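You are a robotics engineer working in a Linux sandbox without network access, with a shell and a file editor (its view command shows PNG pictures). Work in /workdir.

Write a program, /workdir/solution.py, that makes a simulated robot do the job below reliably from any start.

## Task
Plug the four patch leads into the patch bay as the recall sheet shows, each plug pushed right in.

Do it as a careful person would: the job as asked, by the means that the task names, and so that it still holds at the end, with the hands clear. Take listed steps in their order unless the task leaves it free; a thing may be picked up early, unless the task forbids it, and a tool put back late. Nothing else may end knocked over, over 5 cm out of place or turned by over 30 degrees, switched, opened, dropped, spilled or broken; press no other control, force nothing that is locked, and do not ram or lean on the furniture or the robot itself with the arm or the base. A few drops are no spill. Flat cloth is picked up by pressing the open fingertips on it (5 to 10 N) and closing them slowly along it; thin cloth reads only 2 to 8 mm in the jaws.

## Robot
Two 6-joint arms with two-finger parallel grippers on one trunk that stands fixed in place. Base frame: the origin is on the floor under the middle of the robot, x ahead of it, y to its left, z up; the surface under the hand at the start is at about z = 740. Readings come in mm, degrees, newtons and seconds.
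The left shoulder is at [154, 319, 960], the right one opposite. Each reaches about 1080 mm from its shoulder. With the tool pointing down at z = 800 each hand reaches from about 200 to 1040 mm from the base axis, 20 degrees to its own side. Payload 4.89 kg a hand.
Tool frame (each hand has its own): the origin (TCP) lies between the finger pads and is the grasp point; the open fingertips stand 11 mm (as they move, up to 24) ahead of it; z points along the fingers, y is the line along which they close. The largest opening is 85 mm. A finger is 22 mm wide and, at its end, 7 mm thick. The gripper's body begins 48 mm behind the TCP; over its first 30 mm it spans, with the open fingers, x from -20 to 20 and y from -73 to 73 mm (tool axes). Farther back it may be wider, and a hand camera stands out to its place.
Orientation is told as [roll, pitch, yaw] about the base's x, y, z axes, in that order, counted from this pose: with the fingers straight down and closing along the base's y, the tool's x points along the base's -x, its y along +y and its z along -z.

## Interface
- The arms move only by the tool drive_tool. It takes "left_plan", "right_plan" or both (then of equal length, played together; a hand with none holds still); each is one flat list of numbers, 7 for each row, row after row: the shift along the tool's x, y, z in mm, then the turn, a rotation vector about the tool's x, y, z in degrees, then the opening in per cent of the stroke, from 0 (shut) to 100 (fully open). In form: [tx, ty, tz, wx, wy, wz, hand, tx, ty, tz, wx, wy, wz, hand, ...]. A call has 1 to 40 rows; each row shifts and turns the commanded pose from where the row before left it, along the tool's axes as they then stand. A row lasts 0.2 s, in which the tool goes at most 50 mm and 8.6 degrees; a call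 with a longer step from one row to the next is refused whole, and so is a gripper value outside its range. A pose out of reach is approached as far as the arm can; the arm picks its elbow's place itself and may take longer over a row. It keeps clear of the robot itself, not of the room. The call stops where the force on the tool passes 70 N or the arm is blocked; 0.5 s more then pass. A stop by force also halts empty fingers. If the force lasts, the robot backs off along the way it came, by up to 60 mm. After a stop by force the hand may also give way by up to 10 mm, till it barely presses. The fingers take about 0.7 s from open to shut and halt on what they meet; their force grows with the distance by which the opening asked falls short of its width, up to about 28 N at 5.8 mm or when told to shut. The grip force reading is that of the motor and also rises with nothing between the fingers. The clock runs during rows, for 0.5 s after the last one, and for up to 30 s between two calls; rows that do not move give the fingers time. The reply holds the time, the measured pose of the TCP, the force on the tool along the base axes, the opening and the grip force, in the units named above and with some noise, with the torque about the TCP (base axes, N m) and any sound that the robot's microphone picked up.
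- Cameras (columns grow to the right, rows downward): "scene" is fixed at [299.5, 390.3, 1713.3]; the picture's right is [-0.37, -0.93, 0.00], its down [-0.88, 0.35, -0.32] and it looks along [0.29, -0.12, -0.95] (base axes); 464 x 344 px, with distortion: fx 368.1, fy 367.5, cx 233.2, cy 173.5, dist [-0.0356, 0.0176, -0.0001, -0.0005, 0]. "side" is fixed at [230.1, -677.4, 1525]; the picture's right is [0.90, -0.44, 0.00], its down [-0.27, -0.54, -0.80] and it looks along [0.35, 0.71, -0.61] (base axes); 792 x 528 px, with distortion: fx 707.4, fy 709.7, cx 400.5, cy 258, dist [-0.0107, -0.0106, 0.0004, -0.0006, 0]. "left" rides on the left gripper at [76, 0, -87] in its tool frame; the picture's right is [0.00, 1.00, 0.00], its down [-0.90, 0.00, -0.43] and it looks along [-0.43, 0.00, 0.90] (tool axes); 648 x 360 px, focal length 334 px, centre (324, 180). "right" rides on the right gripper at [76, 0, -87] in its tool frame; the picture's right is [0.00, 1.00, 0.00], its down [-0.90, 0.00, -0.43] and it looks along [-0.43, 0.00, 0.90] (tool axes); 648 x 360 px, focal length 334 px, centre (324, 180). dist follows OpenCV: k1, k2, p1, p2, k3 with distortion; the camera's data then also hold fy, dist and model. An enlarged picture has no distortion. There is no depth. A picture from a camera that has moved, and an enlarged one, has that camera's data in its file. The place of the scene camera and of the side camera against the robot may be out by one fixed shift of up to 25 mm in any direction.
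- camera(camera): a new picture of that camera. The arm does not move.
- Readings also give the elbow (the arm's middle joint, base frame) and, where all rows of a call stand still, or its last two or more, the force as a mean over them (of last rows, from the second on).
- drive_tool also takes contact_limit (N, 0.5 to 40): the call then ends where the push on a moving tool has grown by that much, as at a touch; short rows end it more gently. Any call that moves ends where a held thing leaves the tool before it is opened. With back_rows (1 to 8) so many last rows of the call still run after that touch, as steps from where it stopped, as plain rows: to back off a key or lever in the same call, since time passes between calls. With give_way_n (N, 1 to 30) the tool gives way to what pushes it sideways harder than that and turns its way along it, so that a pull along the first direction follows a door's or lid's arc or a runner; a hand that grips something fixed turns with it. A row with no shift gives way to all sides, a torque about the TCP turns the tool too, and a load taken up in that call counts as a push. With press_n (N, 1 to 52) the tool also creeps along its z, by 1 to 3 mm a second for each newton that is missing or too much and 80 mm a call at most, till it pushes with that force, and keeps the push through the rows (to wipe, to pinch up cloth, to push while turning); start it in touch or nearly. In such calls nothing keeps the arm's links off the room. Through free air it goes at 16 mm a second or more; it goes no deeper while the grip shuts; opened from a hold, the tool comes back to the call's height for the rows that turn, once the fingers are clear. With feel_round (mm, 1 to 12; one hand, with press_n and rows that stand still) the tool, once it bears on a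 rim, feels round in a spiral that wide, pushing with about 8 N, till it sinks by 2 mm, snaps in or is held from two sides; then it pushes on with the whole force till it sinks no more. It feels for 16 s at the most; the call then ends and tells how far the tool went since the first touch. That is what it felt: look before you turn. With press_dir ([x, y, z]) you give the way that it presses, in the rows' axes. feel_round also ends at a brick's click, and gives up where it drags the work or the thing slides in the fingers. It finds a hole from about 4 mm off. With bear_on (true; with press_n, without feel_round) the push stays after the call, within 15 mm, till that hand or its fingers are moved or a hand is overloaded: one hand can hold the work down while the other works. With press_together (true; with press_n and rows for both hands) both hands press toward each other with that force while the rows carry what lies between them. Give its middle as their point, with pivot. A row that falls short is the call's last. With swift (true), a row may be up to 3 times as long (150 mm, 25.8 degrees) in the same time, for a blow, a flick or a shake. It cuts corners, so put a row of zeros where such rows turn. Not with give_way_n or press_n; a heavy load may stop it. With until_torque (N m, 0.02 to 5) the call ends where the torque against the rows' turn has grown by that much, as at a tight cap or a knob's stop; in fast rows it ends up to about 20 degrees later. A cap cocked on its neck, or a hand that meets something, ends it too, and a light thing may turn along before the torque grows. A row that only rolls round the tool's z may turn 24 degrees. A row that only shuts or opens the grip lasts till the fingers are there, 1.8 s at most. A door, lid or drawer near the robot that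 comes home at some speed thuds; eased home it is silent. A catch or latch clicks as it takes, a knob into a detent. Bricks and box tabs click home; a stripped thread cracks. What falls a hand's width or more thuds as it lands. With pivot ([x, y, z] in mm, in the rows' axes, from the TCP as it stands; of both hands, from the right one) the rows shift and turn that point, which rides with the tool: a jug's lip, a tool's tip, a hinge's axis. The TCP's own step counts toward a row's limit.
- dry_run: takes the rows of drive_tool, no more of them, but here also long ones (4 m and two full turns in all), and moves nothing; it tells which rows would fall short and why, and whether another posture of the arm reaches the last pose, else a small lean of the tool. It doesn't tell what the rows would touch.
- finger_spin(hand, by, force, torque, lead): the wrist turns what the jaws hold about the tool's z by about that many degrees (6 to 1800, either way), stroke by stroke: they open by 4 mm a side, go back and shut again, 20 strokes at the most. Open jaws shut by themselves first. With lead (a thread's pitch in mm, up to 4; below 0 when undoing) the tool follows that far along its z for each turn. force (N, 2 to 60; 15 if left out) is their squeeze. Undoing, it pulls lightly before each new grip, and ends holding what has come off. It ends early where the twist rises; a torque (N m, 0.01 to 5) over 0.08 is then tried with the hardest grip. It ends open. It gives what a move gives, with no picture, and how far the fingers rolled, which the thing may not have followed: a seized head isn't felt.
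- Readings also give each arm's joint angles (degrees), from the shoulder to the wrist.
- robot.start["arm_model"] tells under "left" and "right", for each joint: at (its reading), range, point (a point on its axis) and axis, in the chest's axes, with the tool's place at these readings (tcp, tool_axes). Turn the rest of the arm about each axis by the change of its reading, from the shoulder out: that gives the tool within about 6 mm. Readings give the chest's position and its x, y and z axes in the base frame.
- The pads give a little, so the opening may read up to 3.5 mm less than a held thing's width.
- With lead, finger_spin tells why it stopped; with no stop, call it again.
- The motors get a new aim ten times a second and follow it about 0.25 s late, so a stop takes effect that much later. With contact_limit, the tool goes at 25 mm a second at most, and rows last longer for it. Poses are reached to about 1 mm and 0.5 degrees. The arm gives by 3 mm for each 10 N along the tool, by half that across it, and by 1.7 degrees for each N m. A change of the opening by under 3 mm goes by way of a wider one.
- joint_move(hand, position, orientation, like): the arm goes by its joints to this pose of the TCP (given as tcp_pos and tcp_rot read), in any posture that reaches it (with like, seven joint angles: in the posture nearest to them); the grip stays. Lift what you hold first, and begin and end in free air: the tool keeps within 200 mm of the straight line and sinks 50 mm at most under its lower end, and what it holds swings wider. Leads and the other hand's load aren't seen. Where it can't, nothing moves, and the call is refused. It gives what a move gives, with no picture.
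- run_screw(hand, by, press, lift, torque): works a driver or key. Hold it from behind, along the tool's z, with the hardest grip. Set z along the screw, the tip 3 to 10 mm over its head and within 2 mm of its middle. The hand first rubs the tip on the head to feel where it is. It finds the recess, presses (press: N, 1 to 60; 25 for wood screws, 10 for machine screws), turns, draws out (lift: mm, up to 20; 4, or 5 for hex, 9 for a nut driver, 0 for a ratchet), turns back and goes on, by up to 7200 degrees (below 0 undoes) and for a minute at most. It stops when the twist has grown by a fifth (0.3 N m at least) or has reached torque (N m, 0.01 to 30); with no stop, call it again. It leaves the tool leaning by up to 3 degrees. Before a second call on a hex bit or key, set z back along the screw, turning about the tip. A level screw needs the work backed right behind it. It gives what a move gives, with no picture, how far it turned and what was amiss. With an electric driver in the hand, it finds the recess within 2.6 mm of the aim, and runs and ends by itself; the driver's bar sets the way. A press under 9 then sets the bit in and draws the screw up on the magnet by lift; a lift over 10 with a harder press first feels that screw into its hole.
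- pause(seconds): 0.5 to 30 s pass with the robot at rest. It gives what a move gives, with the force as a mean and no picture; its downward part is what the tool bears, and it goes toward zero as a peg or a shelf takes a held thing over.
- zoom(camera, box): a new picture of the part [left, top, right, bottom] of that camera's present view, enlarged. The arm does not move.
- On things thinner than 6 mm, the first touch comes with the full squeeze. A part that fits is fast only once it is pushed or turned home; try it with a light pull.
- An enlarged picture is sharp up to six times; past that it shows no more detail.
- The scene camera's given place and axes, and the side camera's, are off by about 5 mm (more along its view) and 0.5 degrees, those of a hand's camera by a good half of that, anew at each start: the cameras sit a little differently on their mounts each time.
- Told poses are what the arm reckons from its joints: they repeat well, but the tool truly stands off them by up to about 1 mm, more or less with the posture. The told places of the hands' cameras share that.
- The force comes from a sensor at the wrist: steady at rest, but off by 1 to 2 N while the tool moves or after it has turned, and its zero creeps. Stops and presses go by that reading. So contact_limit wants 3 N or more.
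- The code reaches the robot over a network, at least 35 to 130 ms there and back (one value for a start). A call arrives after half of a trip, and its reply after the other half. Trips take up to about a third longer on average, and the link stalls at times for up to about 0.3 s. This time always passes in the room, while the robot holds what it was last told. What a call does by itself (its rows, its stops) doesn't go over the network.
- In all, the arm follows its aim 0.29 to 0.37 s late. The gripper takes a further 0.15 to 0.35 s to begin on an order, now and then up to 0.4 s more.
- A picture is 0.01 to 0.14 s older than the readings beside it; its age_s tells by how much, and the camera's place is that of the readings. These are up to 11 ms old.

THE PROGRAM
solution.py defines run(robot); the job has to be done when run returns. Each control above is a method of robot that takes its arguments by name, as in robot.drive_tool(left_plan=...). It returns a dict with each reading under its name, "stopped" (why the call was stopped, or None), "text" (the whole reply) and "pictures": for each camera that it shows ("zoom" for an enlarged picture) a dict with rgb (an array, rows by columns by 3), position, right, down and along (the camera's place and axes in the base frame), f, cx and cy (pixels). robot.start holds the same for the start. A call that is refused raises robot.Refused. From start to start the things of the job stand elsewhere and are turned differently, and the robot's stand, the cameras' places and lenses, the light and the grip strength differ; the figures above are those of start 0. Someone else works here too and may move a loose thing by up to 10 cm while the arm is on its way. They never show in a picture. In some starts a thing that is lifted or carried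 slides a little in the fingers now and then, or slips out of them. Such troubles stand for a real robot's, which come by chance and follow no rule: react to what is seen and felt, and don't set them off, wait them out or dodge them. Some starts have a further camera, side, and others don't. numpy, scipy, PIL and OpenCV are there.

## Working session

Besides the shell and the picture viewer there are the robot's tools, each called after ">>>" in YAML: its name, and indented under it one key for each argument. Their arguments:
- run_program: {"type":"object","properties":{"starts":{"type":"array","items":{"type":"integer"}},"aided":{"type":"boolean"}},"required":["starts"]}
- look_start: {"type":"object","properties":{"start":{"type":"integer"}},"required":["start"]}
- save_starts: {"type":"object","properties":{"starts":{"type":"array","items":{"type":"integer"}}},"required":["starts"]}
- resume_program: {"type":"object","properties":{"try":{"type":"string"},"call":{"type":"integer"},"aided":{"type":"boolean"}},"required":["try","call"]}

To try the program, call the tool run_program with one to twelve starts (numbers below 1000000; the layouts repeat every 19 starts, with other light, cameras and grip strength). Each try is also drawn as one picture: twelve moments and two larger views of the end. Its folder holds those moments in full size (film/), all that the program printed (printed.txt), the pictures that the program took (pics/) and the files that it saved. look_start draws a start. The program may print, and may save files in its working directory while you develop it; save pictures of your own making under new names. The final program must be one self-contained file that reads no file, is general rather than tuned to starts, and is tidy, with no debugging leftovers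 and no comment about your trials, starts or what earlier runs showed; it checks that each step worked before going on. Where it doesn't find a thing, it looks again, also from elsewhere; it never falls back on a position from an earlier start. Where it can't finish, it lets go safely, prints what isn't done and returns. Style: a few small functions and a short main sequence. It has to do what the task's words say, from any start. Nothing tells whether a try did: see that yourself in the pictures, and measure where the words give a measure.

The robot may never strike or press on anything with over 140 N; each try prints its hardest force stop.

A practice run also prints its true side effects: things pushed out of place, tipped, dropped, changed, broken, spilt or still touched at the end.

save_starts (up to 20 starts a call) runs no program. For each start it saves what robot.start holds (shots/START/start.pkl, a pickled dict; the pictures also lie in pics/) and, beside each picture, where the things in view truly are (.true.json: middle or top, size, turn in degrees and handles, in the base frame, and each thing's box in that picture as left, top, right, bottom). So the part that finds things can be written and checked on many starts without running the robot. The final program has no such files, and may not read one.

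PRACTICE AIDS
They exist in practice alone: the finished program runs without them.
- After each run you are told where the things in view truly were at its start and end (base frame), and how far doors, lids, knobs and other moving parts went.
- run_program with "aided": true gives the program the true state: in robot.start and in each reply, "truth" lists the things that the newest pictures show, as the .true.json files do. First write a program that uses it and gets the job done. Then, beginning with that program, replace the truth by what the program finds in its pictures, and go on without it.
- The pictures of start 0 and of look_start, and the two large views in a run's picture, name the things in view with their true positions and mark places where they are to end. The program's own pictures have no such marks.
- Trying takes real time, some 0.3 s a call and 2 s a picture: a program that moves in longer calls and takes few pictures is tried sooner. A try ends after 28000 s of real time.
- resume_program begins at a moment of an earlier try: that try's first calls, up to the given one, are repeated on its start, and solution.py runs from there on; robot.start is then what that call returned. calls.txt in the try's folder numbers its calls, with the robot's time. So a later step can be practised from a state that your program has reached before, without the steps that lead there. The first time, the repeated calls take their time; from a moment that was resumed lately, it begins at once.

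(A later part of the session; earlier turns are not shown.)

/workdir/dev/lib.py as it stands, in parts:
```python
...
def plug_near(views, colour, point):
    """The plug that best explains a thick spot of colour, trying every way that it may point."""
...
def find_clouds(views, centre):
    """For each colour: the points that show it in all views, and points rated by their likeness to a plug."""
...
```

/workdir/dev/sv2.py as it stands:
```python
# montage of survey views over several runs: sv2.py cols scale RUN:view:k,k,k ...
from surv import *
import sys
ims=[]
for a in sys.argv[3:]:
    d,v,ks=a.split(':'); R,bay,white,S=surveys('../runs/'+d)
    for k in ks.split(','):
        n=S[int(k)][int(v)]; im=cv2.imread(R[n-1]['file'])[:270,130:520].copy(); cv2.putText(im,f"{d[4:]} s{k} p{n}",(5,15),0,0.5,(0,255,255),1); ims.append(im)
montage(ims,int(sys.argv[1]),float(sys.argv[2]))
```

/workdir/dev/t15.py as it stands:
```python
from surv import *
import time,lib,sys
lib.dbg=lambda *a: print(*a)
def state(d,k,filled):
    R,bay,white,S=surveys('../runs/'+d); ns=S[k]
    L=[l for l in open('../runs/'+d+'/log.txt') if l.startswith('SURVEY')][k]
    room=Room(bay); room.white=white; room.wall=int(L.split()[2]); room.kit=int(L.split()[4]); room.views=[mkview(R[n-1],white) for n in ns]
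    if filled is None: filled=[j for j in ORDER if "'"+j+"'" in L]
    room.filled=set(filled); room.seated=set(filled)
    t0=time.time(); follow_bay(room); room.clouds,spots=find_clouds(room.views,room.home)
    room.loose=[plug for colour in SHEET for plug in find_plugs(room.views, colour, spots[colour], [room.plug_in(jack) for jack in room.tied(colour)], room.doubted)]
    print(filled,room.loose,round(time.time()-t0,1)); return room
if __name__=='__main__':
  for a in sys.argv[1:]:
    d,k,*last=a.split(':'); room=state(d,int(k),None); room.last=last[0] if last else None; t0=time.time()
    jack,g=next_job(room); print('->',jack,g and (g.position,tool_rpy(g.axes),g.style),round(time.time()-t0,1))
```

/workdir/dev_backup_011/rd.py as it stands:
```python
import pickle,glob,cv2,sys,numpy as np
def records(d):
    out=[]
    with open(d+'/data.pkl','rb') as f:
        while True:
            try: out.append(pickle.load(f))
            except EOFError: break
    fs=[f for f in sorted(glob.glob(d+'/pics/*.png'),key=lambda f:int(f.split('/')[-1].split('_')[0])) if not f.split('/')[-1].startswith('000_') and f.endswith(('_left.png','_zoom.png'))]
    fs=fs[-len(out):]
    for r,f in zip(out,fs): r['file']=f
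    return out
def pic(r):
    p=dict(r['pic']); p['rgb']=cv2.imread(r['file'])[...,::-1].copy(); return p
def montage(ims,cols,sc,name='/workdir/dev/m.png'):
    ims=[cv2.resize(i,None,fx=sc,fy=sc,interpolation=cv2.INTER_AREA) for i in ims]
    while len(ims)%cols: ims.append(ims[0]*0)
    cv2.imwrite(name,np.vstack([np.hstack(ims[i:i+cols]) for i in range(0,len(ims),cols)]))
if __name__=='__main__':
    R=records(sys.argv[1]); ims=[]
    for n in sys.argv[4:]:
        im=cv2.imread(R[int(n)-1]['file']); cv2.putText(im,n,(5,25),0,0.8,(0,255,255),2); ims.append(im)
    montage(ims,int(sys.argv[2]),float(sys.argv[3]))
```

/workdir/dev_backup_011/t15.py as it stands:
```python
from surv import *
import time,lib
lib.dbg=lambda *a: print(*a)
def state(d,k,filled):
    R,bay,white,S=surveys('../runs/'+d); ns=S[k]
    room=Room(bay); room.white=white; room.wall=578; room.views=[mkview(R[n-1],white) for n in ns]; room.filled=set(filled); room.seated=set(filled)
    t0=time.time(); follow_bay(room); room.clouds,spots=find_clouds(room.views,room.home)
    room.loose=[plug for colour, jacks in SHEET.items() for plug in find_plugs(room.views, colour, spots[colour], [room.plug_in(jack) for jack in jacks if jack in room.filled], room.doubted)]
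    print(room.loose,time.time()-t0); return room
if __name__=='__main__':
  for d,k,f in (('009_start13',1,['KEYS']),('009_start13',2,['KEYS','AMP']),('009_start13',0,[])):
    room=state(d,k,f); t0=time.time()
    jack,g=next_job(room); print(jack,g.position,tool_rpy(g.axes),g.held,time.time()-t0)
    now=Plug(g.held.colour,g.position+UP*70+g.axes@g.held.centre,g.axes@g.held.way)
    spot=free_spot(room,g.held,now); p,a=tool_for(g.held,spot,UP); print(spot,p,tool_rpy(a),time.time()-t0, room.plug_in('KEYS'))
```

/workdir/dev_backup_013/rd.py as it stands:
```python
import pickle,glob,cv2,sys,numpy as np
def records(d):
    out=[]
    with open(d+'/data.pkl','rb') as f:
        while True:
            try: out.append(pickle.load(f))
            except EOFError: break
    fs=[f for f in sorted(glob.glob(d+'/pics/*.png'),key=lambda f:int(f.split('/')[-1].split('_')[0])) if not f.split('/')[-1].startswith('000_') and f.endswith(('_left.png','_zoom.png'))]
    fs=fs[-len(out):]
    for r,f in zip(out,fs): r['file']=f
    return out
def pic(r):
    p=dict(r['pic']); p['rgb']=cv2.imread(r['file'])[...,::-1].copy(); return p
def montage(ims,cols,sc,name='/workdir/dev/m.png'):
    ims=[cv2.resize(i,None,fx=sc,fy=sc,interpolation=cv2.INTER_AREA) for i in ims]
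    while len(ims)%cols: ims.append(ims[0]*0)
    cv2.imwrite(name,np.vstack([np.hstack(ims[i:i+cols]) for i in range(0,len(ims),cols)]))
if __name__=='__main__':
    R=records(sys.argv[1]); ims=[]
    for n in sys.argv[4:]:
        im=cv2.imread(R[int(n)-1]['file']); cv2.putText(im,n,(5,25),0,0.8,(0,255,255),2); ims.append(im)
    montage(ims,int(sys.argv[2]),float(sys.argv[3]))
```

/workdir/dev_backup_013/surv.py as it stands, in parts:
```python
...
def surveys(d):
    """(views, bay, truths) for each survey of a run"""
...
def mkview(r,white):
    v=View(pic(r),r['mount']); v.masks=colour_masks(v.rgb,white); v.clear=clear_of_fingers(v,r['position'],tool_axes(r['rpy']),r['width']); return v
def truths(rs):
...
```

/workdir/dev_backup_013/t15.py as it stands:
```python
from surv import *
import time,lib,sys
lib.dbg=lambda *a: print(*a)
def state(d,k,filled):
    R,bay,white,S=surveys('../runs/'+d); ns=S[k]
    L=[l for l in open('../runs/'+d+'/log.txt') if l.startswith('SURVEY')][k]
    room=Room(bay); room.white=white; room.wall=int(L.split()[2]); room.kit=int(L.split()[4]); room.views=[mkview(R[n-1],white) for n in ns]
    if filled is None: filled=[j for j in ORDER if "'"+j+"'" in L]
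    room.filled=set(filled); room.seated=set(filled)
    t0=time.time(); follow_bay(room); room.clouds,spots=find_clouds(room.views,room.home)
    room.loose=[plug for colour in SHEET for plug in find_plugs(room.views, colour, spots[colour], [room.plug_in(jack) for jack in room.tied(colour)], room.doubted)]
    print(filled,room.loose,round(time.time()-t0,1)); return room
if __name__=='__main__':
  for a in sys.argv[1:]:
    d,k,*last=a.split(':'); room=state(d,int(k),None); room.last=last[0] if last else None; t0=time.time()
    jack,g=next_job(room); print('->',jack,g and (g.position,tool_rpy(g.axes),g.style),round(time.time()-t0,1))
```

```bash
cd /workdir/dev; python3 - <<'E'
from rd import *
R=records('../runs/018_start3')
for n in (10,11): print({k:(np.round(v,3).tolist() if not isinstance(v,str) else v) for k,v in R[n-1]['pic'].items()}, cv2.imread(R[n-1]['file']).shape)
E
cat > t22.py <<'E'
from t15 import *
lib.dbg=lambda *a: None
for a in sys.argv[1:]:
    d,k,col=a.split(':'); R,bay,white,S=surveys('../runs/'+d); views=[mkview(R[n-1],white) for n in S[int(k)]]
    clouds,spots=find_clouds(views,bay.origin); pts,rating=spots[col]; done=[np.zeros(3)]
    print(a,[p for p in truths([R[n-1] for n in S[int(k)]]) if p.colour==col])
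    for i in range(3):
        rating=np.where(cKDTree(done).query(pts)[0]>14,rating,0); done.append(pts[rating.argmax()]); print('   ',round(rating.max(),1),plug_near(views,col,done[-1]))
E
python3 t22.py 018_start18:3:red 018_start18:6:red 018_start18:9:red 017_start6:1:red; python3 sv2.py 4 1.0 018_start18:1:0,3,6,9
```

```text
{'position': [687.7, 135.6, 866.1], 'right': [0.055, 0.998, 0.002], 'down': [0.334, -0.02, 0.942], 'along': [0.941, -0.051, -0.335], 'f': 334.1, 'cx': 324.0, 'cy': 180.0, 'age_s': 0.045} (360, 648, 3)
{'position': [687.8, 135.6, 866.2], 'right': [0.055, 0.998, 0.002], 'down': [0.334, -0.02, 0.942], 'along': [0.941, -0.051, -0.335], 'f': 751.7, 'cx': 324.0, 'cy': 45.0, 'age_s': 0.04} (360, 648, 3)
018_start18:3:red [<red [760.8 336.3 747. ] [-92.  39.   0.] q1.00>, <red [757.4 354.6 747. ] [-99.  15.   0.] q1.00>]
    6.8 <red [763.8 335.9 748.1] [ 73. -68. -12.] q0.49>
    6.8 <red [760.1 351.6 746.3] [-99.   9.   6.] q0.74>
    6.7 <red [757.  344.8 748.2] [-62.  78.  -9.] q0.49>
018_start18:6:red [<red [760.6 336.  747. ] [-91.  42.   0.] q1.00>, <red [757.4 354.3 747. ] [-98.  17.   0.] q1.00>]
    6.9 <red [763.5 334.9 748.9] [ 73. -67. -13.] q0.51>
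    6.6 <red [757.  342.9 750.1] [-73.  67.  13.] q0.53>
    6.6 <red [760.  351.3 745.3] [-99.  12.   1.] q0.67>
018_start18:9:red [<red [760.6 336.  747. ] [-91.  42.   0.] q1.00>, <red [757.4 354.3 747. ] [-98.  17.   0.] q1.00>]
    6.7 <red [760.1 351.7 745.3] [-99.  13.   1.] q0.69>
    6.7 <red [763.7 334.8 749.2] [ 73. -66. -14.] q0.50>
    6.6 <red [762.6 336.7 749.3] [ 58. -81.   8.] q0.42>
017_start6:1:red [<red [553.6 403.1 747. ] [-69.  72.   0.] q1.00>, <red [539.7 397.3 747. ] [-71.  71.   0.] q1.00>]
    6.8 <red [544.8 397.5 749.2] [-90.  44.  -1.] q0.45>
    6.7 <red [545.7 397.2 748.6] [-89.  45.  -0.] q0.38>
    6.4 <red [545.5 397.1 748.8] [-90.  44.  -2.] q0.39>
```

View /workdir/dev/m.png

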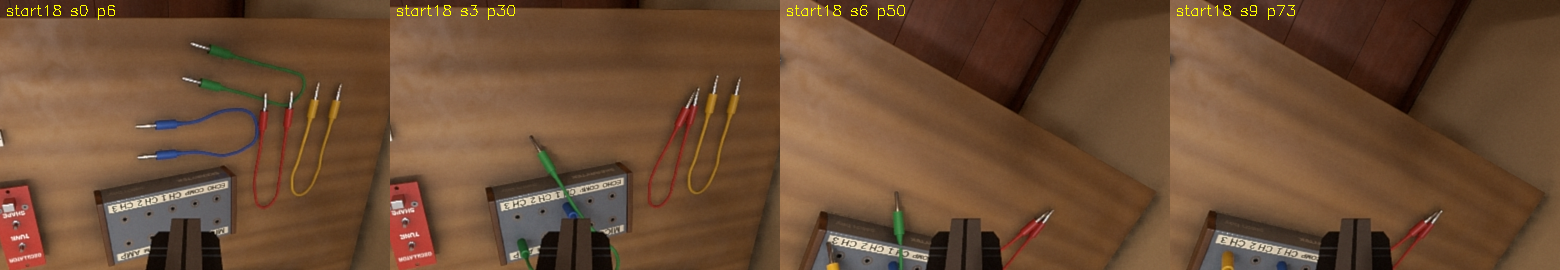

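```bash
cd /workdir/dev; wc -l p*.py dbg.py; cat p0_head.py p1_bay.py p2_arm.py
```

```text
   96 p0_head.py
   87 p1_bay.py
  112 p2_arm.py
  224 p3_see.py
  241 p4_plan.py
  330 p5_act.py
   50 dbg.py
 1140 total
"""Plugs four patch leads into the patch bay as the recall sheet shows, with the left hand."""
from collections import Counter
from copy import copy
from itertools import groupby, product

import cv2
import numpy as np
from scipy.optimize import least_squares
from scipy.spatial import cKDTree
from scipy.spatial.transform import Rotation

# What the recall sheet says, and the bay's labels (back row, front row; left to right).
SHEET = {"red": ("MIC", "COMP"), "yellow": ("BASS", "CH 3"),
         "blue": ("KEYS", "CH 1"), "green": ("AMP", "ECHO")}
LABELS = ["MIC", "BASS", "KEYS", "DRUM", "AMP", "ECHO", "COMP", "CH 1", "CH 2", "CH 3"]
ORDER = ["KEYS", "CH 1", "AMP", "BASS", "CH 3", "MIC", "COMP", "ECHO"]

# Sizes in mm. The bay's frame lies in the middle of its panel: x to the back, y to the left.
TABLE_Z = 740.0
BAY_HALF = np.array([56.0, 110.0])
BAY_HEIGHT = 50.0
JACKS = np.array([[x, y, 0.0] for x in (22, -22) for y in (74, 37, 0, -37, -74)])
PIN_LENGTH = 29.0
BODY_LENGTH, BODY_RADIUS = 31.0, 7.0
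GRIP_BACK, OPENING, APPROACH, HOVER = 6.0, 25.0, 70.0, 41.0
LOOPS_Z, HANG_Z = 950.0, 1000.0
GENTLE, LIGHT = 9, 5
AZIMUTHS = np.arange(-80, 81, 10.0)
CAMERA = np.array([76.0, 0.0, -87.0])
SHOULDER = np.array([60.0, 420.0, 960.0])
STILL = [0.0] * 6
UP = np.array([0.0, 0.0, 1.0])
TOOL_DOWN = np.diag([-1.0, 1.0, -1.0])


# ---------------------------------------------------------------- geometry

def unit(v):
    return v / np.linalg.norm(v, axis=-1, keepdims=True)


def turn(axis, degrees):
    return Rotation.from_rotvec(np.radians(degrees) * np.asarray(axis, float)).as_matrix()


def tool_axes(rpy):
    return Rotation.from_euler("xyz", rpy, degrees=True).as_matrix() @ TOOL_DOWN


def tool_rpy(axes):
    return Rotation.from_matrix(axes @ TOOL_DOWN).as_euler("xyz", degrees=True)


class Frame:
    """A level frame, given by its origin and its turn about the vertical."""

    def __init__(self, origin, yaw):
        self.origin, self.yaw, self.axes = np.array(origin, float), float(yaw), turn(UP, yaw)

    def to_base(self, points):
        return self.origin + np.asarray(points, float) @ self.axes.T

    def from_base(self, points):
        return (np.asarray(points, float) - self.origin) @ self.axes

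    def grid(self, xs, ys):
        x, y = np.meshgrid(xs, ys, indexing="ij")
        return self.to_base(np.stack([x, y, 0 * x], -1))


class View:
    """A picture with its camera; mount is a correction (shift, turn) in the camera's axes."""

    def __init__(self, picture, mount=np.zeros(6)):
        self.picture, self.rgb = picture, picture["rgb"]
        axes = np.column_stack([picture[k] for k in ("right", "down", "along")])
        self.position = np.asarray(picture["position"], float) + axes @ mount[:3]
        self.axes = axes @ turn(mount[3:], 1.0)
        self.focal = np.array([picture["f"], picture.get("fy", picture["f"])])
        self.centre = np.array([picture["cx"], picture["cy"]]) - 0.5
        self.dist = picture.get("dist", (0.0, 0.0))

    def project(self, points):
        local = (points - self.position) @ self.axes
        flat = local[..., :2] / np.maximum(local[..., 2:], 1.0)
        r2 = np.minimum((flat ** 2).sum(-1, keepdims=True), 2.0)
        return flat * (1 + self.dist[0] * r2 + self.dist[1] * r2 ** 2) * self.focal + self.centre

    def ray(self, pixels):
        flat = (pixels - self.centre) / self.focal
        return unit(flat @ self.axes[:, :2].T + self.axes[:, 2])

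    def sample(self, image, points, outside=0.0):
        """The image's values where a two-dimensional array of points shows."""
        pixels = self.project(points).astype(np.float32)
        return cv2.remap(image, pixels, None, cv2.INTER_LINEAR, borderValue=(outside,) * 3)


# ---------------------------------------------------------------- finding the bay

def bay_pattern(step):
    """The bay from above as two layers: brightness, and blue against red."""
    x, y = np.meshgrid(np.arange(-60, 61, step), np.arange(-114, 115, step), indexing="ij")
    panel = (abs(x) < 54) & (abs(y) < 100)
    strips = (abs(abs(x) - 43.5) < 6.5) & (abs(y) < 94)
    holes = np.hypot(x[..., None] - JACKS[:, 0], y[..., None] - JACKS[:, 1]).min(-1) < 3.6
    layers = [0.3 * panel + 0.6 * strips - 1.0 * holes, 1.0 * (panel & ~strips) + 0.5 * strips]
    return [cv2.GaussianBlur(np.float32(layer), (0, 0), 0.7) for layer in layers]


def spot_bay(view, centre, reach):
    """The best match of the bay within reach of centre, and how good it is (up to 1)."""
    step = 2.0
    pattern, span = bay_pattern(step), np.arange(-reach - 114, reach + 115, step)
    logs = np.log(view.rgb.astype(np.float32) + 8)
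    layers = [logs[..., 1], logs[..., 2] - logs[..., 0]]
    grain = np.float32(np.indices((len(span), len(span))).sum(0) % 2) * 0.06  # blank areas must not match
    best = (None, -1.0)
    for yaw in np.arange(-60, 61, 3):
        frame = Frame([centre[0], centre[1], TABLE_Z + BAY_HEIGHT], yaw)
        grid = frame.grid(span, span)
        score = sum(cv2.matchTemplate(view.sample(a - a.mean(), grid) + grain, b, cv2.TM_CCOEFF_NORMED)
                    for a, b in zip(layers, pattern)) / 2
        i, j = np.unravel_index(score.argmax(), score.shape)
        if score[i, j] > best[1]:
            best = (Frame(frame.to_base([span[i] + 60, span[j] + 114, 0]), yaw), float(score[i, j]))
    return best


def spot_holes(view, bay, reach):
    """Pixels of the free jacks, each sought within reach of where bay puts it."""
    step = 0.25
    span = np.arange(-reach - 6, reach + 6.1, step)
    radius = np.hypot(*np.meshgrid(*[np.arange(-6, 6.1, step)] * 2))
    disc = cv2.GaussianBlur(np.float32(radius > 3.4), (0, 0), 2.5)
    grey = np.log(view.rgb.astype(np.float32).mean(-1) + 20)
    found = {}
    for k, jack in enumerate(JACKS):
        frame = Frame(bay.to_base(jack), bay.yaw)
        patch = view.sample(grey, frame.grid(span, span), 4.0) - 4.0
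        score = cv2.matchTemplate(patch, disc, cv2.TM_CCOEFF_NORMED, mask=np.float32(radius < 6))
        score = np.nan_to_num(score, nan=0, posinf=0, neginf=0)
        i, j = np.unravel_index(score.argmax(), score.shape)
        if score[i, j] > 0.8 and 0 < min(i, j) and max(i, j) < len(score) - 1:
            around = np.maximum(score - score[i, j] + 0.03, 0)
            offset = (np.indices(score.shape) * around).sum((1, 2)) / around.sum() * step - reach
            found[k] = view.project(frame.to_base([*offset, 0]))
    return found


def calibrate(pictures, bay):
    """The bay's pose and the hand camera's mount that explain the jacks in all pictures."""
    seen = []
    for picture in pictures:
        view = View(picture)
        near, score = spot_bay(view, bay.origin, 30)
        if score > 0.45:
            seen.append((picture, spot_holes(view, near, 5)))
    seen = [(p, holes) for p, holes in seen if len(holes) >= 4]
    if len(seen) < 4:
        return None

    def misfit(x):
        jacks = Frame(x[:3], x[3]).to_base(JACKS)
        errors = [(View(p, x[4:]).project(jacks[list(h)]) - list(h.values())).ravel() for p, h in seen]
        return np.concatenate(errors + [x[4:7] / 10, x[7:] / 0.6])

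    fit = least_squares(misfit, [*bay.origin, bay.yaw, 0, 0, 0, 0, 0, 0], loss="soft_l1", f_scale=0.5)
    dbg("calib", np.round(fit.x, 2), [len(h) for _, h in seen], np.median(abs(fit.fun)), np.std(fit.fun))
    return (Frame(fit.x[:3], fit.x[3]), fit.x[4:]) if np.median(abs(fit.fun)) < 1.0 else None


def refit_bay(views, bay):
    """The pose near bay that puts the free jacks where they show, and how often each of them shows."""
    seen = [(view, holes) for view in views if (holes := spot_holes(view, bay, 6))]
    posed = lambda x: Frame(bay.origin + [x[0], x[1], 0], bay.yaw + x[2])

    def misfit(x):
        jacks = posed(x).to_base(JACKS)
        return np.concatenate([(v.project(jacks[list(h)]) - list(h.values())).ravel() for v, h in seen] + [0.1 * x])

    fit = least_squares(misfit, np.zeros(3), loss="soft_l1", f_scale=0.7)
    return posed(fit.x), Counter(LABELS[k] for _, holes in seen for k in holes)


# ---------------------------------------------------------------- the arms

class Trouble(Exception):
    """A step didn't work out."""


class Arm:
    """One arm. A pose is a position and [roll, pitch, yaw]; moves start from the measured pose."""

    def __init__(self, robot, side):
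        self.robot, self.side, self.mount, self.heard = robot, side, np.zeros(6), ""
        self.take(robot.start)
        self.opening = self.width

    def take(self, reply):
        self.position = np.array(reply[self.side + "_tcp_pos"], float)
        self.rpy = np.array(reply[self.side + "_tcp_rot"], float)
        self.axes = tool_axes(self.rpy)
        self.force = np.array(reply[self.side + "_force"], float)
        self.width = reply[self.side + "_gripper_width"]
        self.heard += "".join(line for line in reply["text"].splitlines() if line.startswith("heard"))
        self.reply = reply  # dbg

    def drive(self, rows, **options):
        """Runs the rows; tells whether they ran to their end."""
        percent = float(np.clip(self.opening / 0.85, 0, 100))
        for first in range(0, len(rows), 40):
            plan = [float(x) for row in rows[first:first + 40] for x in (*row, percent)]
            reply = self.robot.drive_tool(**{self.side + "_plan": plan}, **options)
            self.take(reply)
            dbg_log(self, options)
            if reply["stopped"]:
                return False
        return True

    def follow(self, poses, rest=1, **options):
        rows, position, axes = [], self.position, self.axes
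        for point, rpy in poses:
            turned = tool_axes(rpy)
            spin = Rotation.from_matrix(axes.T @ turned).as_rotvec(degrees=True)
            rows.append([*axes.T @ (point - position), *spin])
            position, axes = point, turned
        return self.drive(rows + [STILL] * rest, **options)

    def move(self, position, rpy=None, step=30.0, **options):
        goal = (position, self.rpy if rpy is None else rpy)
        return self.follow(between([(self.position, self.rpy), goal], step), **options)

    def grip(self, opening):
        self.opening = opening
        self.drive([STILL] * 2)

    def look(self, box=None):
        if box is None:
            reply = self.robot.camera(camera=self.side)
            dbg_picture(self, reply)
            return View(reply["pictures"][self.side], self.mount)
        reply = self.robot.zoom(camera=self.side, box=box)
        dbg_picture(self, reply)
        return View(reply["pictures"]["zoom"], self.mount)


def between(stops, step):
    """Poses, one a row, along straight lines through the stops."""
    poses = []
    for start, end in zip(stops, stops[1:]):
        (p0, r0), (p1, r1) = np.array(start, float), np.array(end, float)
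        angle = np.sqrt((r1 - r0) @ (r1 - r0) + 1.8 * abs(np.prod((r1 - r0)[::2])))
        count = np.ceil(max(np.linalg.norm(p1 - p0) / step, angle / min(8.4, step / 4)))
        poses += [(p0 + (p1 - p0) * t, r0 + (r1 - r0) * t) for t in np.arange(1, count + 1) / max(count, 1)]
    return poses


def viewpoint(target, distance, rpy, below):
    """The tool pose whose camera sees target from that far, so many degrees below its axis."""
    angle = np.radians(25.5 + below)
    sight = np.array([-np.sin(angle), 0, np.cos(angle)])
    return np.asarray(target) - tool_axes(rpy) @ (CAMERA + sight * distance), np.array(rpy, float)


def hand_spheres(opening):
    """The hand as rows of x, y, z and radius in the tool's axes; the fingertips come first."""
    h = opening / 2
    finger = [[x, y, 24, 0] for x in (-11, 11) for y in (h, h + 7.5)]
    finger += [[x, h + 3.75, z, 4] for x in (-7, 0, 7) for z in (19, 11, 3)]
    finger += [[x, h + y, z, 9] for x in (-7, 7) for y, z in ((14, -5), (22, -18))]
    finger += [[x, h + 7 + (6 - h) * t, -20 - 57 * t, 9] for x in (-12, 12) for t in (0, 0.25, 0.5, 0.75)]
    finger += [[0, h + 25.5 + (31.5 - h) * t, -27 - 39 * t, 13] for t in (0, 0.33, 0.67, 1)]
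    body = [[0, 12, -95, 39], [0, -12, -95, 39], [0, 0, -125, 45], [-50, 0, -112, 24], [82, 0, -100, 28],
            [63, 0, -122, 18], [45, 0, -140, 18]] + [[0, 0, z, 50] for z in (-165, -200, -235, -262)]
    return np.array([[x, side * y, z, r] for x, y, z, r in finger for side in (1, -1)] + body, float)


def arm_spheres(positions, axes):
    """The left wrist and forearm for many tool poses, and by how much each is within the arm's reach."""
    wrist = positions - 242 * axes[..., 2] - SHOULDER
    swing = np.arctan2(wrist[:, 1], wrist[:, 0]) + np.arcsin(134 / np.maximum(np.hypot(*wrist.T[:2]), 134))
    out = np.stack([np.cos(swing), np.sin(swing), 0 * swing], -1)
    left = np.cross(UP, out)
    neck = unit(np.cross(axes[..., 2], left))
    knuckle = wrist - 100 * neck
    end = knuckle + 134 * left
    span = np.linalg.norm(end, axis=1, keepdims=True)
    ahead = (span ** 2 + 425 ** 2 - 392 ** 2) / (2 * span)
    elbow = (ahead * end + np.sqrt(np.maximum(425 ** 2 - ahead ** 2, 0)) * np.cross(end, left)) / span
    centres = [knuckle - 12 * left, knuckle + 67 * left, end + 8 * left]
    centres += [end + (elbow - end) * t for t in (0.15, 0.3, 0.5)]
    roll = np.degrees(np.arccos(np.clip(-(neck * axes[..., 0]).sum(-1), -1, 1)))
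    spare = np.minimum(np.minimum(806 - span[:, 0], span[:, 0] - 250), 3 * (168 - roll))
    return np.stack(centres, 1) + SHOULDER, spare
```

```bash
cd /workdir/dev; cat p3_see.py
```

```text
# ---------------------------------------------------------------- finding the leads

# Colours as (log red/green, log green/blue), counted from the white of the bay's labels.
LEAD_TINTS = {"red": (0.98, 0.02), "yellow": (0.25, 0.93), "blue": (-0.33, -0.57), "green": (-0.61, 0.43)}
OTHER_TINTS = [(0.0, 0.0), (-0.04, -0.13), (0.27, 0.28), (0.42, 0.40), (0.50, 0.20)]


def tint(rgb):
    logs = np.log(np.asarray(rgb, np.float32) + 8)
    return logs[..., :2] - logs[..., 1:]


def label_white(view, bay):
    strips = bay.grid([-49, -38.5, 38.5, 49], np.arange(-90, 90, 2.0))
    return np.median(tint(view.sample(view.rgb, strips)).reshape(-1, 2), axis=0)


def colour_masks(rgb, white):
    """For each lead, how surely each pixel has its colour (0 to 1)."""
    tints = tint(cv2.GaussianBlur(rgb.astype(np.float32), (0, 0), 0.7)) - np.float32(white)
    far = [np.linalg.norm(tints - np.float32(t), axis=-1) for t in [*LEAD_TINTS.values(), *OTHER_TINTS]]
    return {colour: np.clip(0.5 + (np.min(far[:k] + far[k + 1:], axis=0) - far[k]) / 0.3, 0, 1)
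            for k, colour in enumerate(LEAD_TINTS)}


def clear_of_fingers(view, position, axes, opening):
    """The pixels that the hand's own fingers don't hide."""
    clear = np.ones(view.rgb.shape[:2], np.uint8)
    for *centre, radius in hand_spheres(opening):
        point = position + axes @ centre
        depth = (point - view.position) @ view.axes[:, 2]
        if centre[2] > -70 and depth > 20:
            pixel = view.project(point).astype(int).tolist()
            cv2.circle(clear, pixel, int((radius + 1) * view.focal[0] / depth), 0, -1)
    return clear


def find_wall(view, bay):
    """How far to the left the table reaches: the first edge that runs along its whole depth; None without one."""
    ys = np.arange(260, 640, 2.0)
    table = Frame([*bay.origin[:2], TABLE_Z], 0).grid(np.arange(-270, 60, 4.0), ys)
    logs = np.log(view.sample(view.rgb, table).astype(float) + 8)
    edges = np.flatnonzero(np.percentile(np.linalg.norm(logs[:, 3:] - logs[:, :-3], axis=-1), 20, axis=0) > 0.25)
    return bay.origin[1] + ys[edges[0]] if len(edges) else None


class Plug:
    """The middle of a plug's body and the way its pin points."""

    def __init__(self, colour, centre, way, quality=1.0):
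        self.colour, self.quality = colour, quality
        self.centre, self.way = np.array(centre, float), unit(np.array(way, float))

    def at(self, along):
        return self.centre + np.multiply.outer(along, self.way)

    def __repr__(self):  # dbg
        return f"<{self.colour} {np.round(self.centre, 1)} {np.round(self.way * 100)} q{self.quality:.2f}>"  # dbg


def outline_distance(eye, rays, plug, first, last, radius):
    """By how many mm each ray passes a stretch of the plug's axis of that radius; below 0 it hits."""
    offset = eye - plug.centre
    start, slope = offset @ plug.way, rays @ plug.way
    side, drift = offset - start * plug.way, rays - slope[:, None] * plug.way
    lean = np.maximum(np.linalg.norm(drift, axis=-1), 1e-6)
    nearest = -(drift @ side) / lean ** 2
    passing = np.linalg.norm(side + nearest[:, None] * drift, axis=-1)
    along = abs(start + nearest * slope - (first + last) / 2) - (last - first) / 2
    beyond = along * lean - np.sqrt(np.maximum(radius ** 2 - passing ** 2, 0)) * abs(slope)
    return np.maximum(passing - radius, beyond)


class Patch:
    """The pixels of one view around a plug, to hold the plug's outline against."""

    def __init__(self, view, plug, size=32.0):
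        scale = view.focal[0] / max((plug.centre - view.position) @ view.axes[:, 2], 50.0)
        span = np.arange(-size * scale, size * scale, max(1, round(scale * 0.6)))
        disc = np.stack(np.meshgrid(span, span), -1).reshape(-1, 2)
        pixels = np.round(disc[np.linalg.norm(disc, axis=1) < size * scale] + view.project(plug.centre))
        pixels = pixels[((pixels >= 0) & (pixels < view.rgb.shape[1::-1])).all(1)].astype(int)
        others = np.max([mask for colour, mask in view.masks.items() if colour != plug.colour], 0) > 0.6
        pixels = pixels[(view.clear > cv2.dilate(np.uint8(others), None))[pixels[:, 1], pixels[:, 0]]]
        self.eye, self.rays = view.position, view.ray(pixels)
        self.seen = view.masks[plug.colour][pixels[:, 1], pixels[:, 0]]
        self.blur = max(0.6 / scale, 0.3)

    def distances(self, plug):
        return (outline_distance(self.eye, self.rays, plug, -BODY_LENGTH / 2, BODY_LENGTH / 2, BODY_RADIUS),
                outline_distance(self.eye, self.rays, plug, -BODY_LENGTH / 2 - 13, 0.0, 3.5))

    def misfit(self, plug):
        distance = np.minimum(*self.distances(plug))
        return (0.5 - 0.5 * np.tanh(distance / (2 * self.blur)) - self.seen) * self.blur

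    def quality(self, plug):
        """How well the colour fills the body and shuns its flanks and pin; None if out of view."""
        body, tail = self.distances(plug)
        pin = outline_distance(self.eye, self.rays, plug, 0.0, BODY_LENGTH / 2 + 14, 3.0)
        inside, around = body < -1.2, (body > 1.5) & (body < 4.5) & (tail > 1.5)
        if inside.sum() < 12 or around.sum() < 12:
            return None
        share = lambda part, otherwise: self.seen[part].mean() if part.any() else otherwise
        return (self.seen[inside].mean() - self.seen[around].mean()
                - 0.3 * share((pin < 0) & (body > 1.5), 0) - 0.3 * (1 - share((tail < -1.5) & (body > 1.5), 1)))


def plug_quality(patches, plug):
    scores = sorted(q for q in (patch.quality(plug) for patch in patches) if q is not None)
    if len(scores) < min(2, len(patches)):
        return 0.0
    return float(np.mean(scores[len(scores) > 2:])) - max(plug.way[2] - 0.4, 0)


def fit_plug(views, guess):
    """The pose near guess whose outline fits the colour in all the views."""
    patches = [Patch(view, guess) for view in views]
    across = np.linalg.svd(guess.way[None])[2][1:]
    posed = lambda x: Plug(guess.colour, guess.centre + x[:3], guess.way + x[3:] @ across / 15)

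    def misfit(x):
        plug = posed(x)
        heights = plug.at([-15, 15, 43])[:, 2] - TABLE_Z - [5.5, 5.5, 3.2]
        propped = [4 * np.tanh(heights[2] / 3) * (guess.way[2] < -0.12)]
        return np.concatenate([patch.misfit(plug) for patch in patches] + [2 * np.minimum(heights, 0), propped, 0.02 * x])

    plug = posed(least_squares(misfit, np.zeros(5), x_scale=5.0, max_nfev=20, ftol=1e-3).x)
    plug.quality = plug_quality(patches, plug)
    return plug


def plug_near(views, colour, point):
    """The plug that best explains a thick spot of colour, trying every way that it may point."""
    patches = [Patch(view, Plug(colour, point, UP), 24.0) for view in views]
    ways = [turn(UP, a) @ turn([0, 1, 0], b)[:, 0] for b in (0, 30, 60, -30) for a in range(0, 360, 20)]
    way = max(ways, key=lambda w: plug_quality(patches, Plug(colour, point, w)))
    plug = fit_plug(views, Plug(colour, point, way))
    return max((fit_plug(views, Plug(colour, plug.centre, sign * plug.way)) for sign in (1, -1)),
               key=lambda p: p.quality)


def find_clouds(views, centre):
    """For each colour: the points that show it in all views, and points rated by their likeness to a plug."""
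    spans = np.arange(-360, 160, 4.0), np.arange(-260, 480, 4.0), np.arange(3, 200, 4.0)
    grid = np.stack(np.meshgrid(*spans, indexing="ij"), -1).reshape(len(spans[0]), -1, 3)
    grid = np.float32(grid + [*centre[:2], TABLE_Z])
    pixels = [view.project(grid).astype(np.float32) for view in views]
    clear = np.array([cv2.remap(v.clear, p, None, cv2.INTER_NEAREST) for v, p in zip(views, pixels)], bool)
    clouds, spots = {}, {}
    for colour in SHEET:
        masks = [cv2.dilate(np.uint8(view.masks[colour] > 0.5), None) for view in views]
        inside = clear * np.array([cv2.remap(cv2.distanceTransform(mask, cv2.DIST_L2, 3), p, None, cv2.INTER_LINEAR)
                                   for mask, p in zip(masks, pixels)])
        shown = (inside > 0.5).sum(0)
        clouds[colour], points = grid[shown >= np.maximum(clear.sum(0), 3)], grid[shown >= 3]
        scales = np.array([(points - view.position) @ view.axes[:, 2] / view.focal[0] for view in views])
        radii = np.sort(BODY_RADIUS - abs((inside[:, shown >= 3] - 1) * scales - BODY_RADIUS), 0)
        x, y, _ = (points - centre).T
        on_kit, on_sheet = y < -165, (x > 75) & (y < 200)
        spots[colour] = points, 0.1 * radii[0] + 0.9 * radii[1:].mean(0) - 2.0 * on_kit - 9.0 * on_sheet
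    return clouds, spots


def find_plugs(views, colour, spots, known, doubted):
    """The plugs of one lead apart from the known ones; a closer look showed none at the doubted places."""
    (points, rating), found, done = spots, [], [np.zeros(3)]
    for _ in range(8):
        done += [point for plug in known + found for point in plug.at(np.arange(-25, 20, 3.0))]
        rating = np.where(cKDTree(done).query(points)[0] > 14, rating, 0)
        if len(known) + sum(plug.quality > 0.88 for plug in found) >= 2 or rating.max(initial=0) < 3:
            break
        done.append(points[rating.argmax()])
        plug = plug_near(views, colour, done[-1])
        plug.quality -= 0.12 * sum(np.linalg.norm(plug.centre - place) < 12 for place in doubted)
        if plug.quality > 0.7 and all(np.linalg.norm(plug.centre - other.centre) > 10 for other in known + found):
            found.append(plug)
    return sorted(found, key=lambda plug: -plug.quality)[:2 - len(known)]


def trace_cable(views, plug, steps):
    """Points along the cable, 6 mm apart, from the plug's end on."""
    images = [cv2.GaussianBlur(np.where(v.clear, v.masks[plug.colour], 0.4), (0, 0), 1.0) for v in views]
    bends = 0.2 * np.array(list(product((-1, 0, 1), repeat=3)))
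    paths, scores = plug.at([-22.0, -28.0])[None], np.zeros(1)
    for _ in range(steps):
        ahead = paths[:, -1:] + 6 * unit(unit(paths[:, -1:] - paths[:, -2:-1]) + bends)
        gains = sum(view.sample(image, ahead) for view, image in zip(views, images)) - 9 * (ahead[..., 2] < TABLE_Z)
        total, ahead = (scores[:, None] + gains - (bends ** 2).sum(1)).ravel(), ahead.reshape(-1, 3)
        order = np.argsort(-total)
        best = order[np.sort(np.unique(np.round(ahead[order] / 1.5), axis=0, return_index=True)[1])[:150]]
        paths, scores = np.concatenate([paths[best // len(bends)], ahead[best, None]], 1), total[best]
    return paths[0]


def standing_height(views, home):
    """How far a plug in its jack stands above home; None where it doesn't show."""
    raised = lambda height: Plug(home.colour, home.at(-height), home.way)
    patches = [Patch(view, raised(8)) for view in views]
    height = min(np.arange(-4, 26, 0.5), key=lambda h: sum((p.misfit(raised(h)) ** 2).sum() for p in patches))
    dbg("standing", home.colour, height, round(plug_quality(patches, raised(height)), 2))
    return height if plug_quality(patches, raised(height)) > 0.6 else None


def held_pose(view, position, axes, held):
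    """The held plug's pose in the tool's axes, from where the two ends of its body show."""
    eye, side = (view.position - position) @ axes - held.centre, np.array([0.0, 1.0, 0.0])
    toward = np.cross(side, held.way)
    ts, ys = np.arange(-36, 36, 0.2), np.arange(-10, 10.1, 0.25)
    plane = position + (held.at(ts)[:, None] + ys[:, None] * side) @ axes.T
    logs = cv2.GaussianBlur(np.log(view.sample(view.rgb, plane).astype(np.float32) + 5), (0, 0), 1.2)
    flanks = [abs(ys - y) < 0.7 for y in (-5.3, 5.3)]
    steps, colour = 5 * np.gradient(logs, axis=0), view.sample(view.masks[held.colour], plane)
    edges = np.mean([np.tanh(np.linalg.norm(steps[:, f].mean(1), axis=-1)) for f in flanks], 0)
    filled = 0.2 * np.cumsum(np.max([colour[:, f].mean(1) for f in flanks], 0)) / BODY_LENGTH
    slide, rise = np.meshgrid(np.arange(-18, 18, 0.2), np.arange(-8, 8.1, 0.4))
    scale = (eye @ toward) / (eye @ toward - rise - 4.5)
    front, rear = (eye @ held.way + (slide + end * BODY_LENGTH / 2 - eye @ held.way) * scale for end in (1, -1))
    match = np.interp(front, ts, edges + filled) + np.interp(rear, ts, edges - filled)
    best = np.argmax(match - 0.02 * abs(slide) - 0.04 * abs(rise))
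    trusted = rise.flat[best] - np.clip(rise.flat[best] / 2, -2, 2)
    return Plug(held.colour, held.at(slide.flat[best]) + trusted * toward, held.way, match.flat[best])
```

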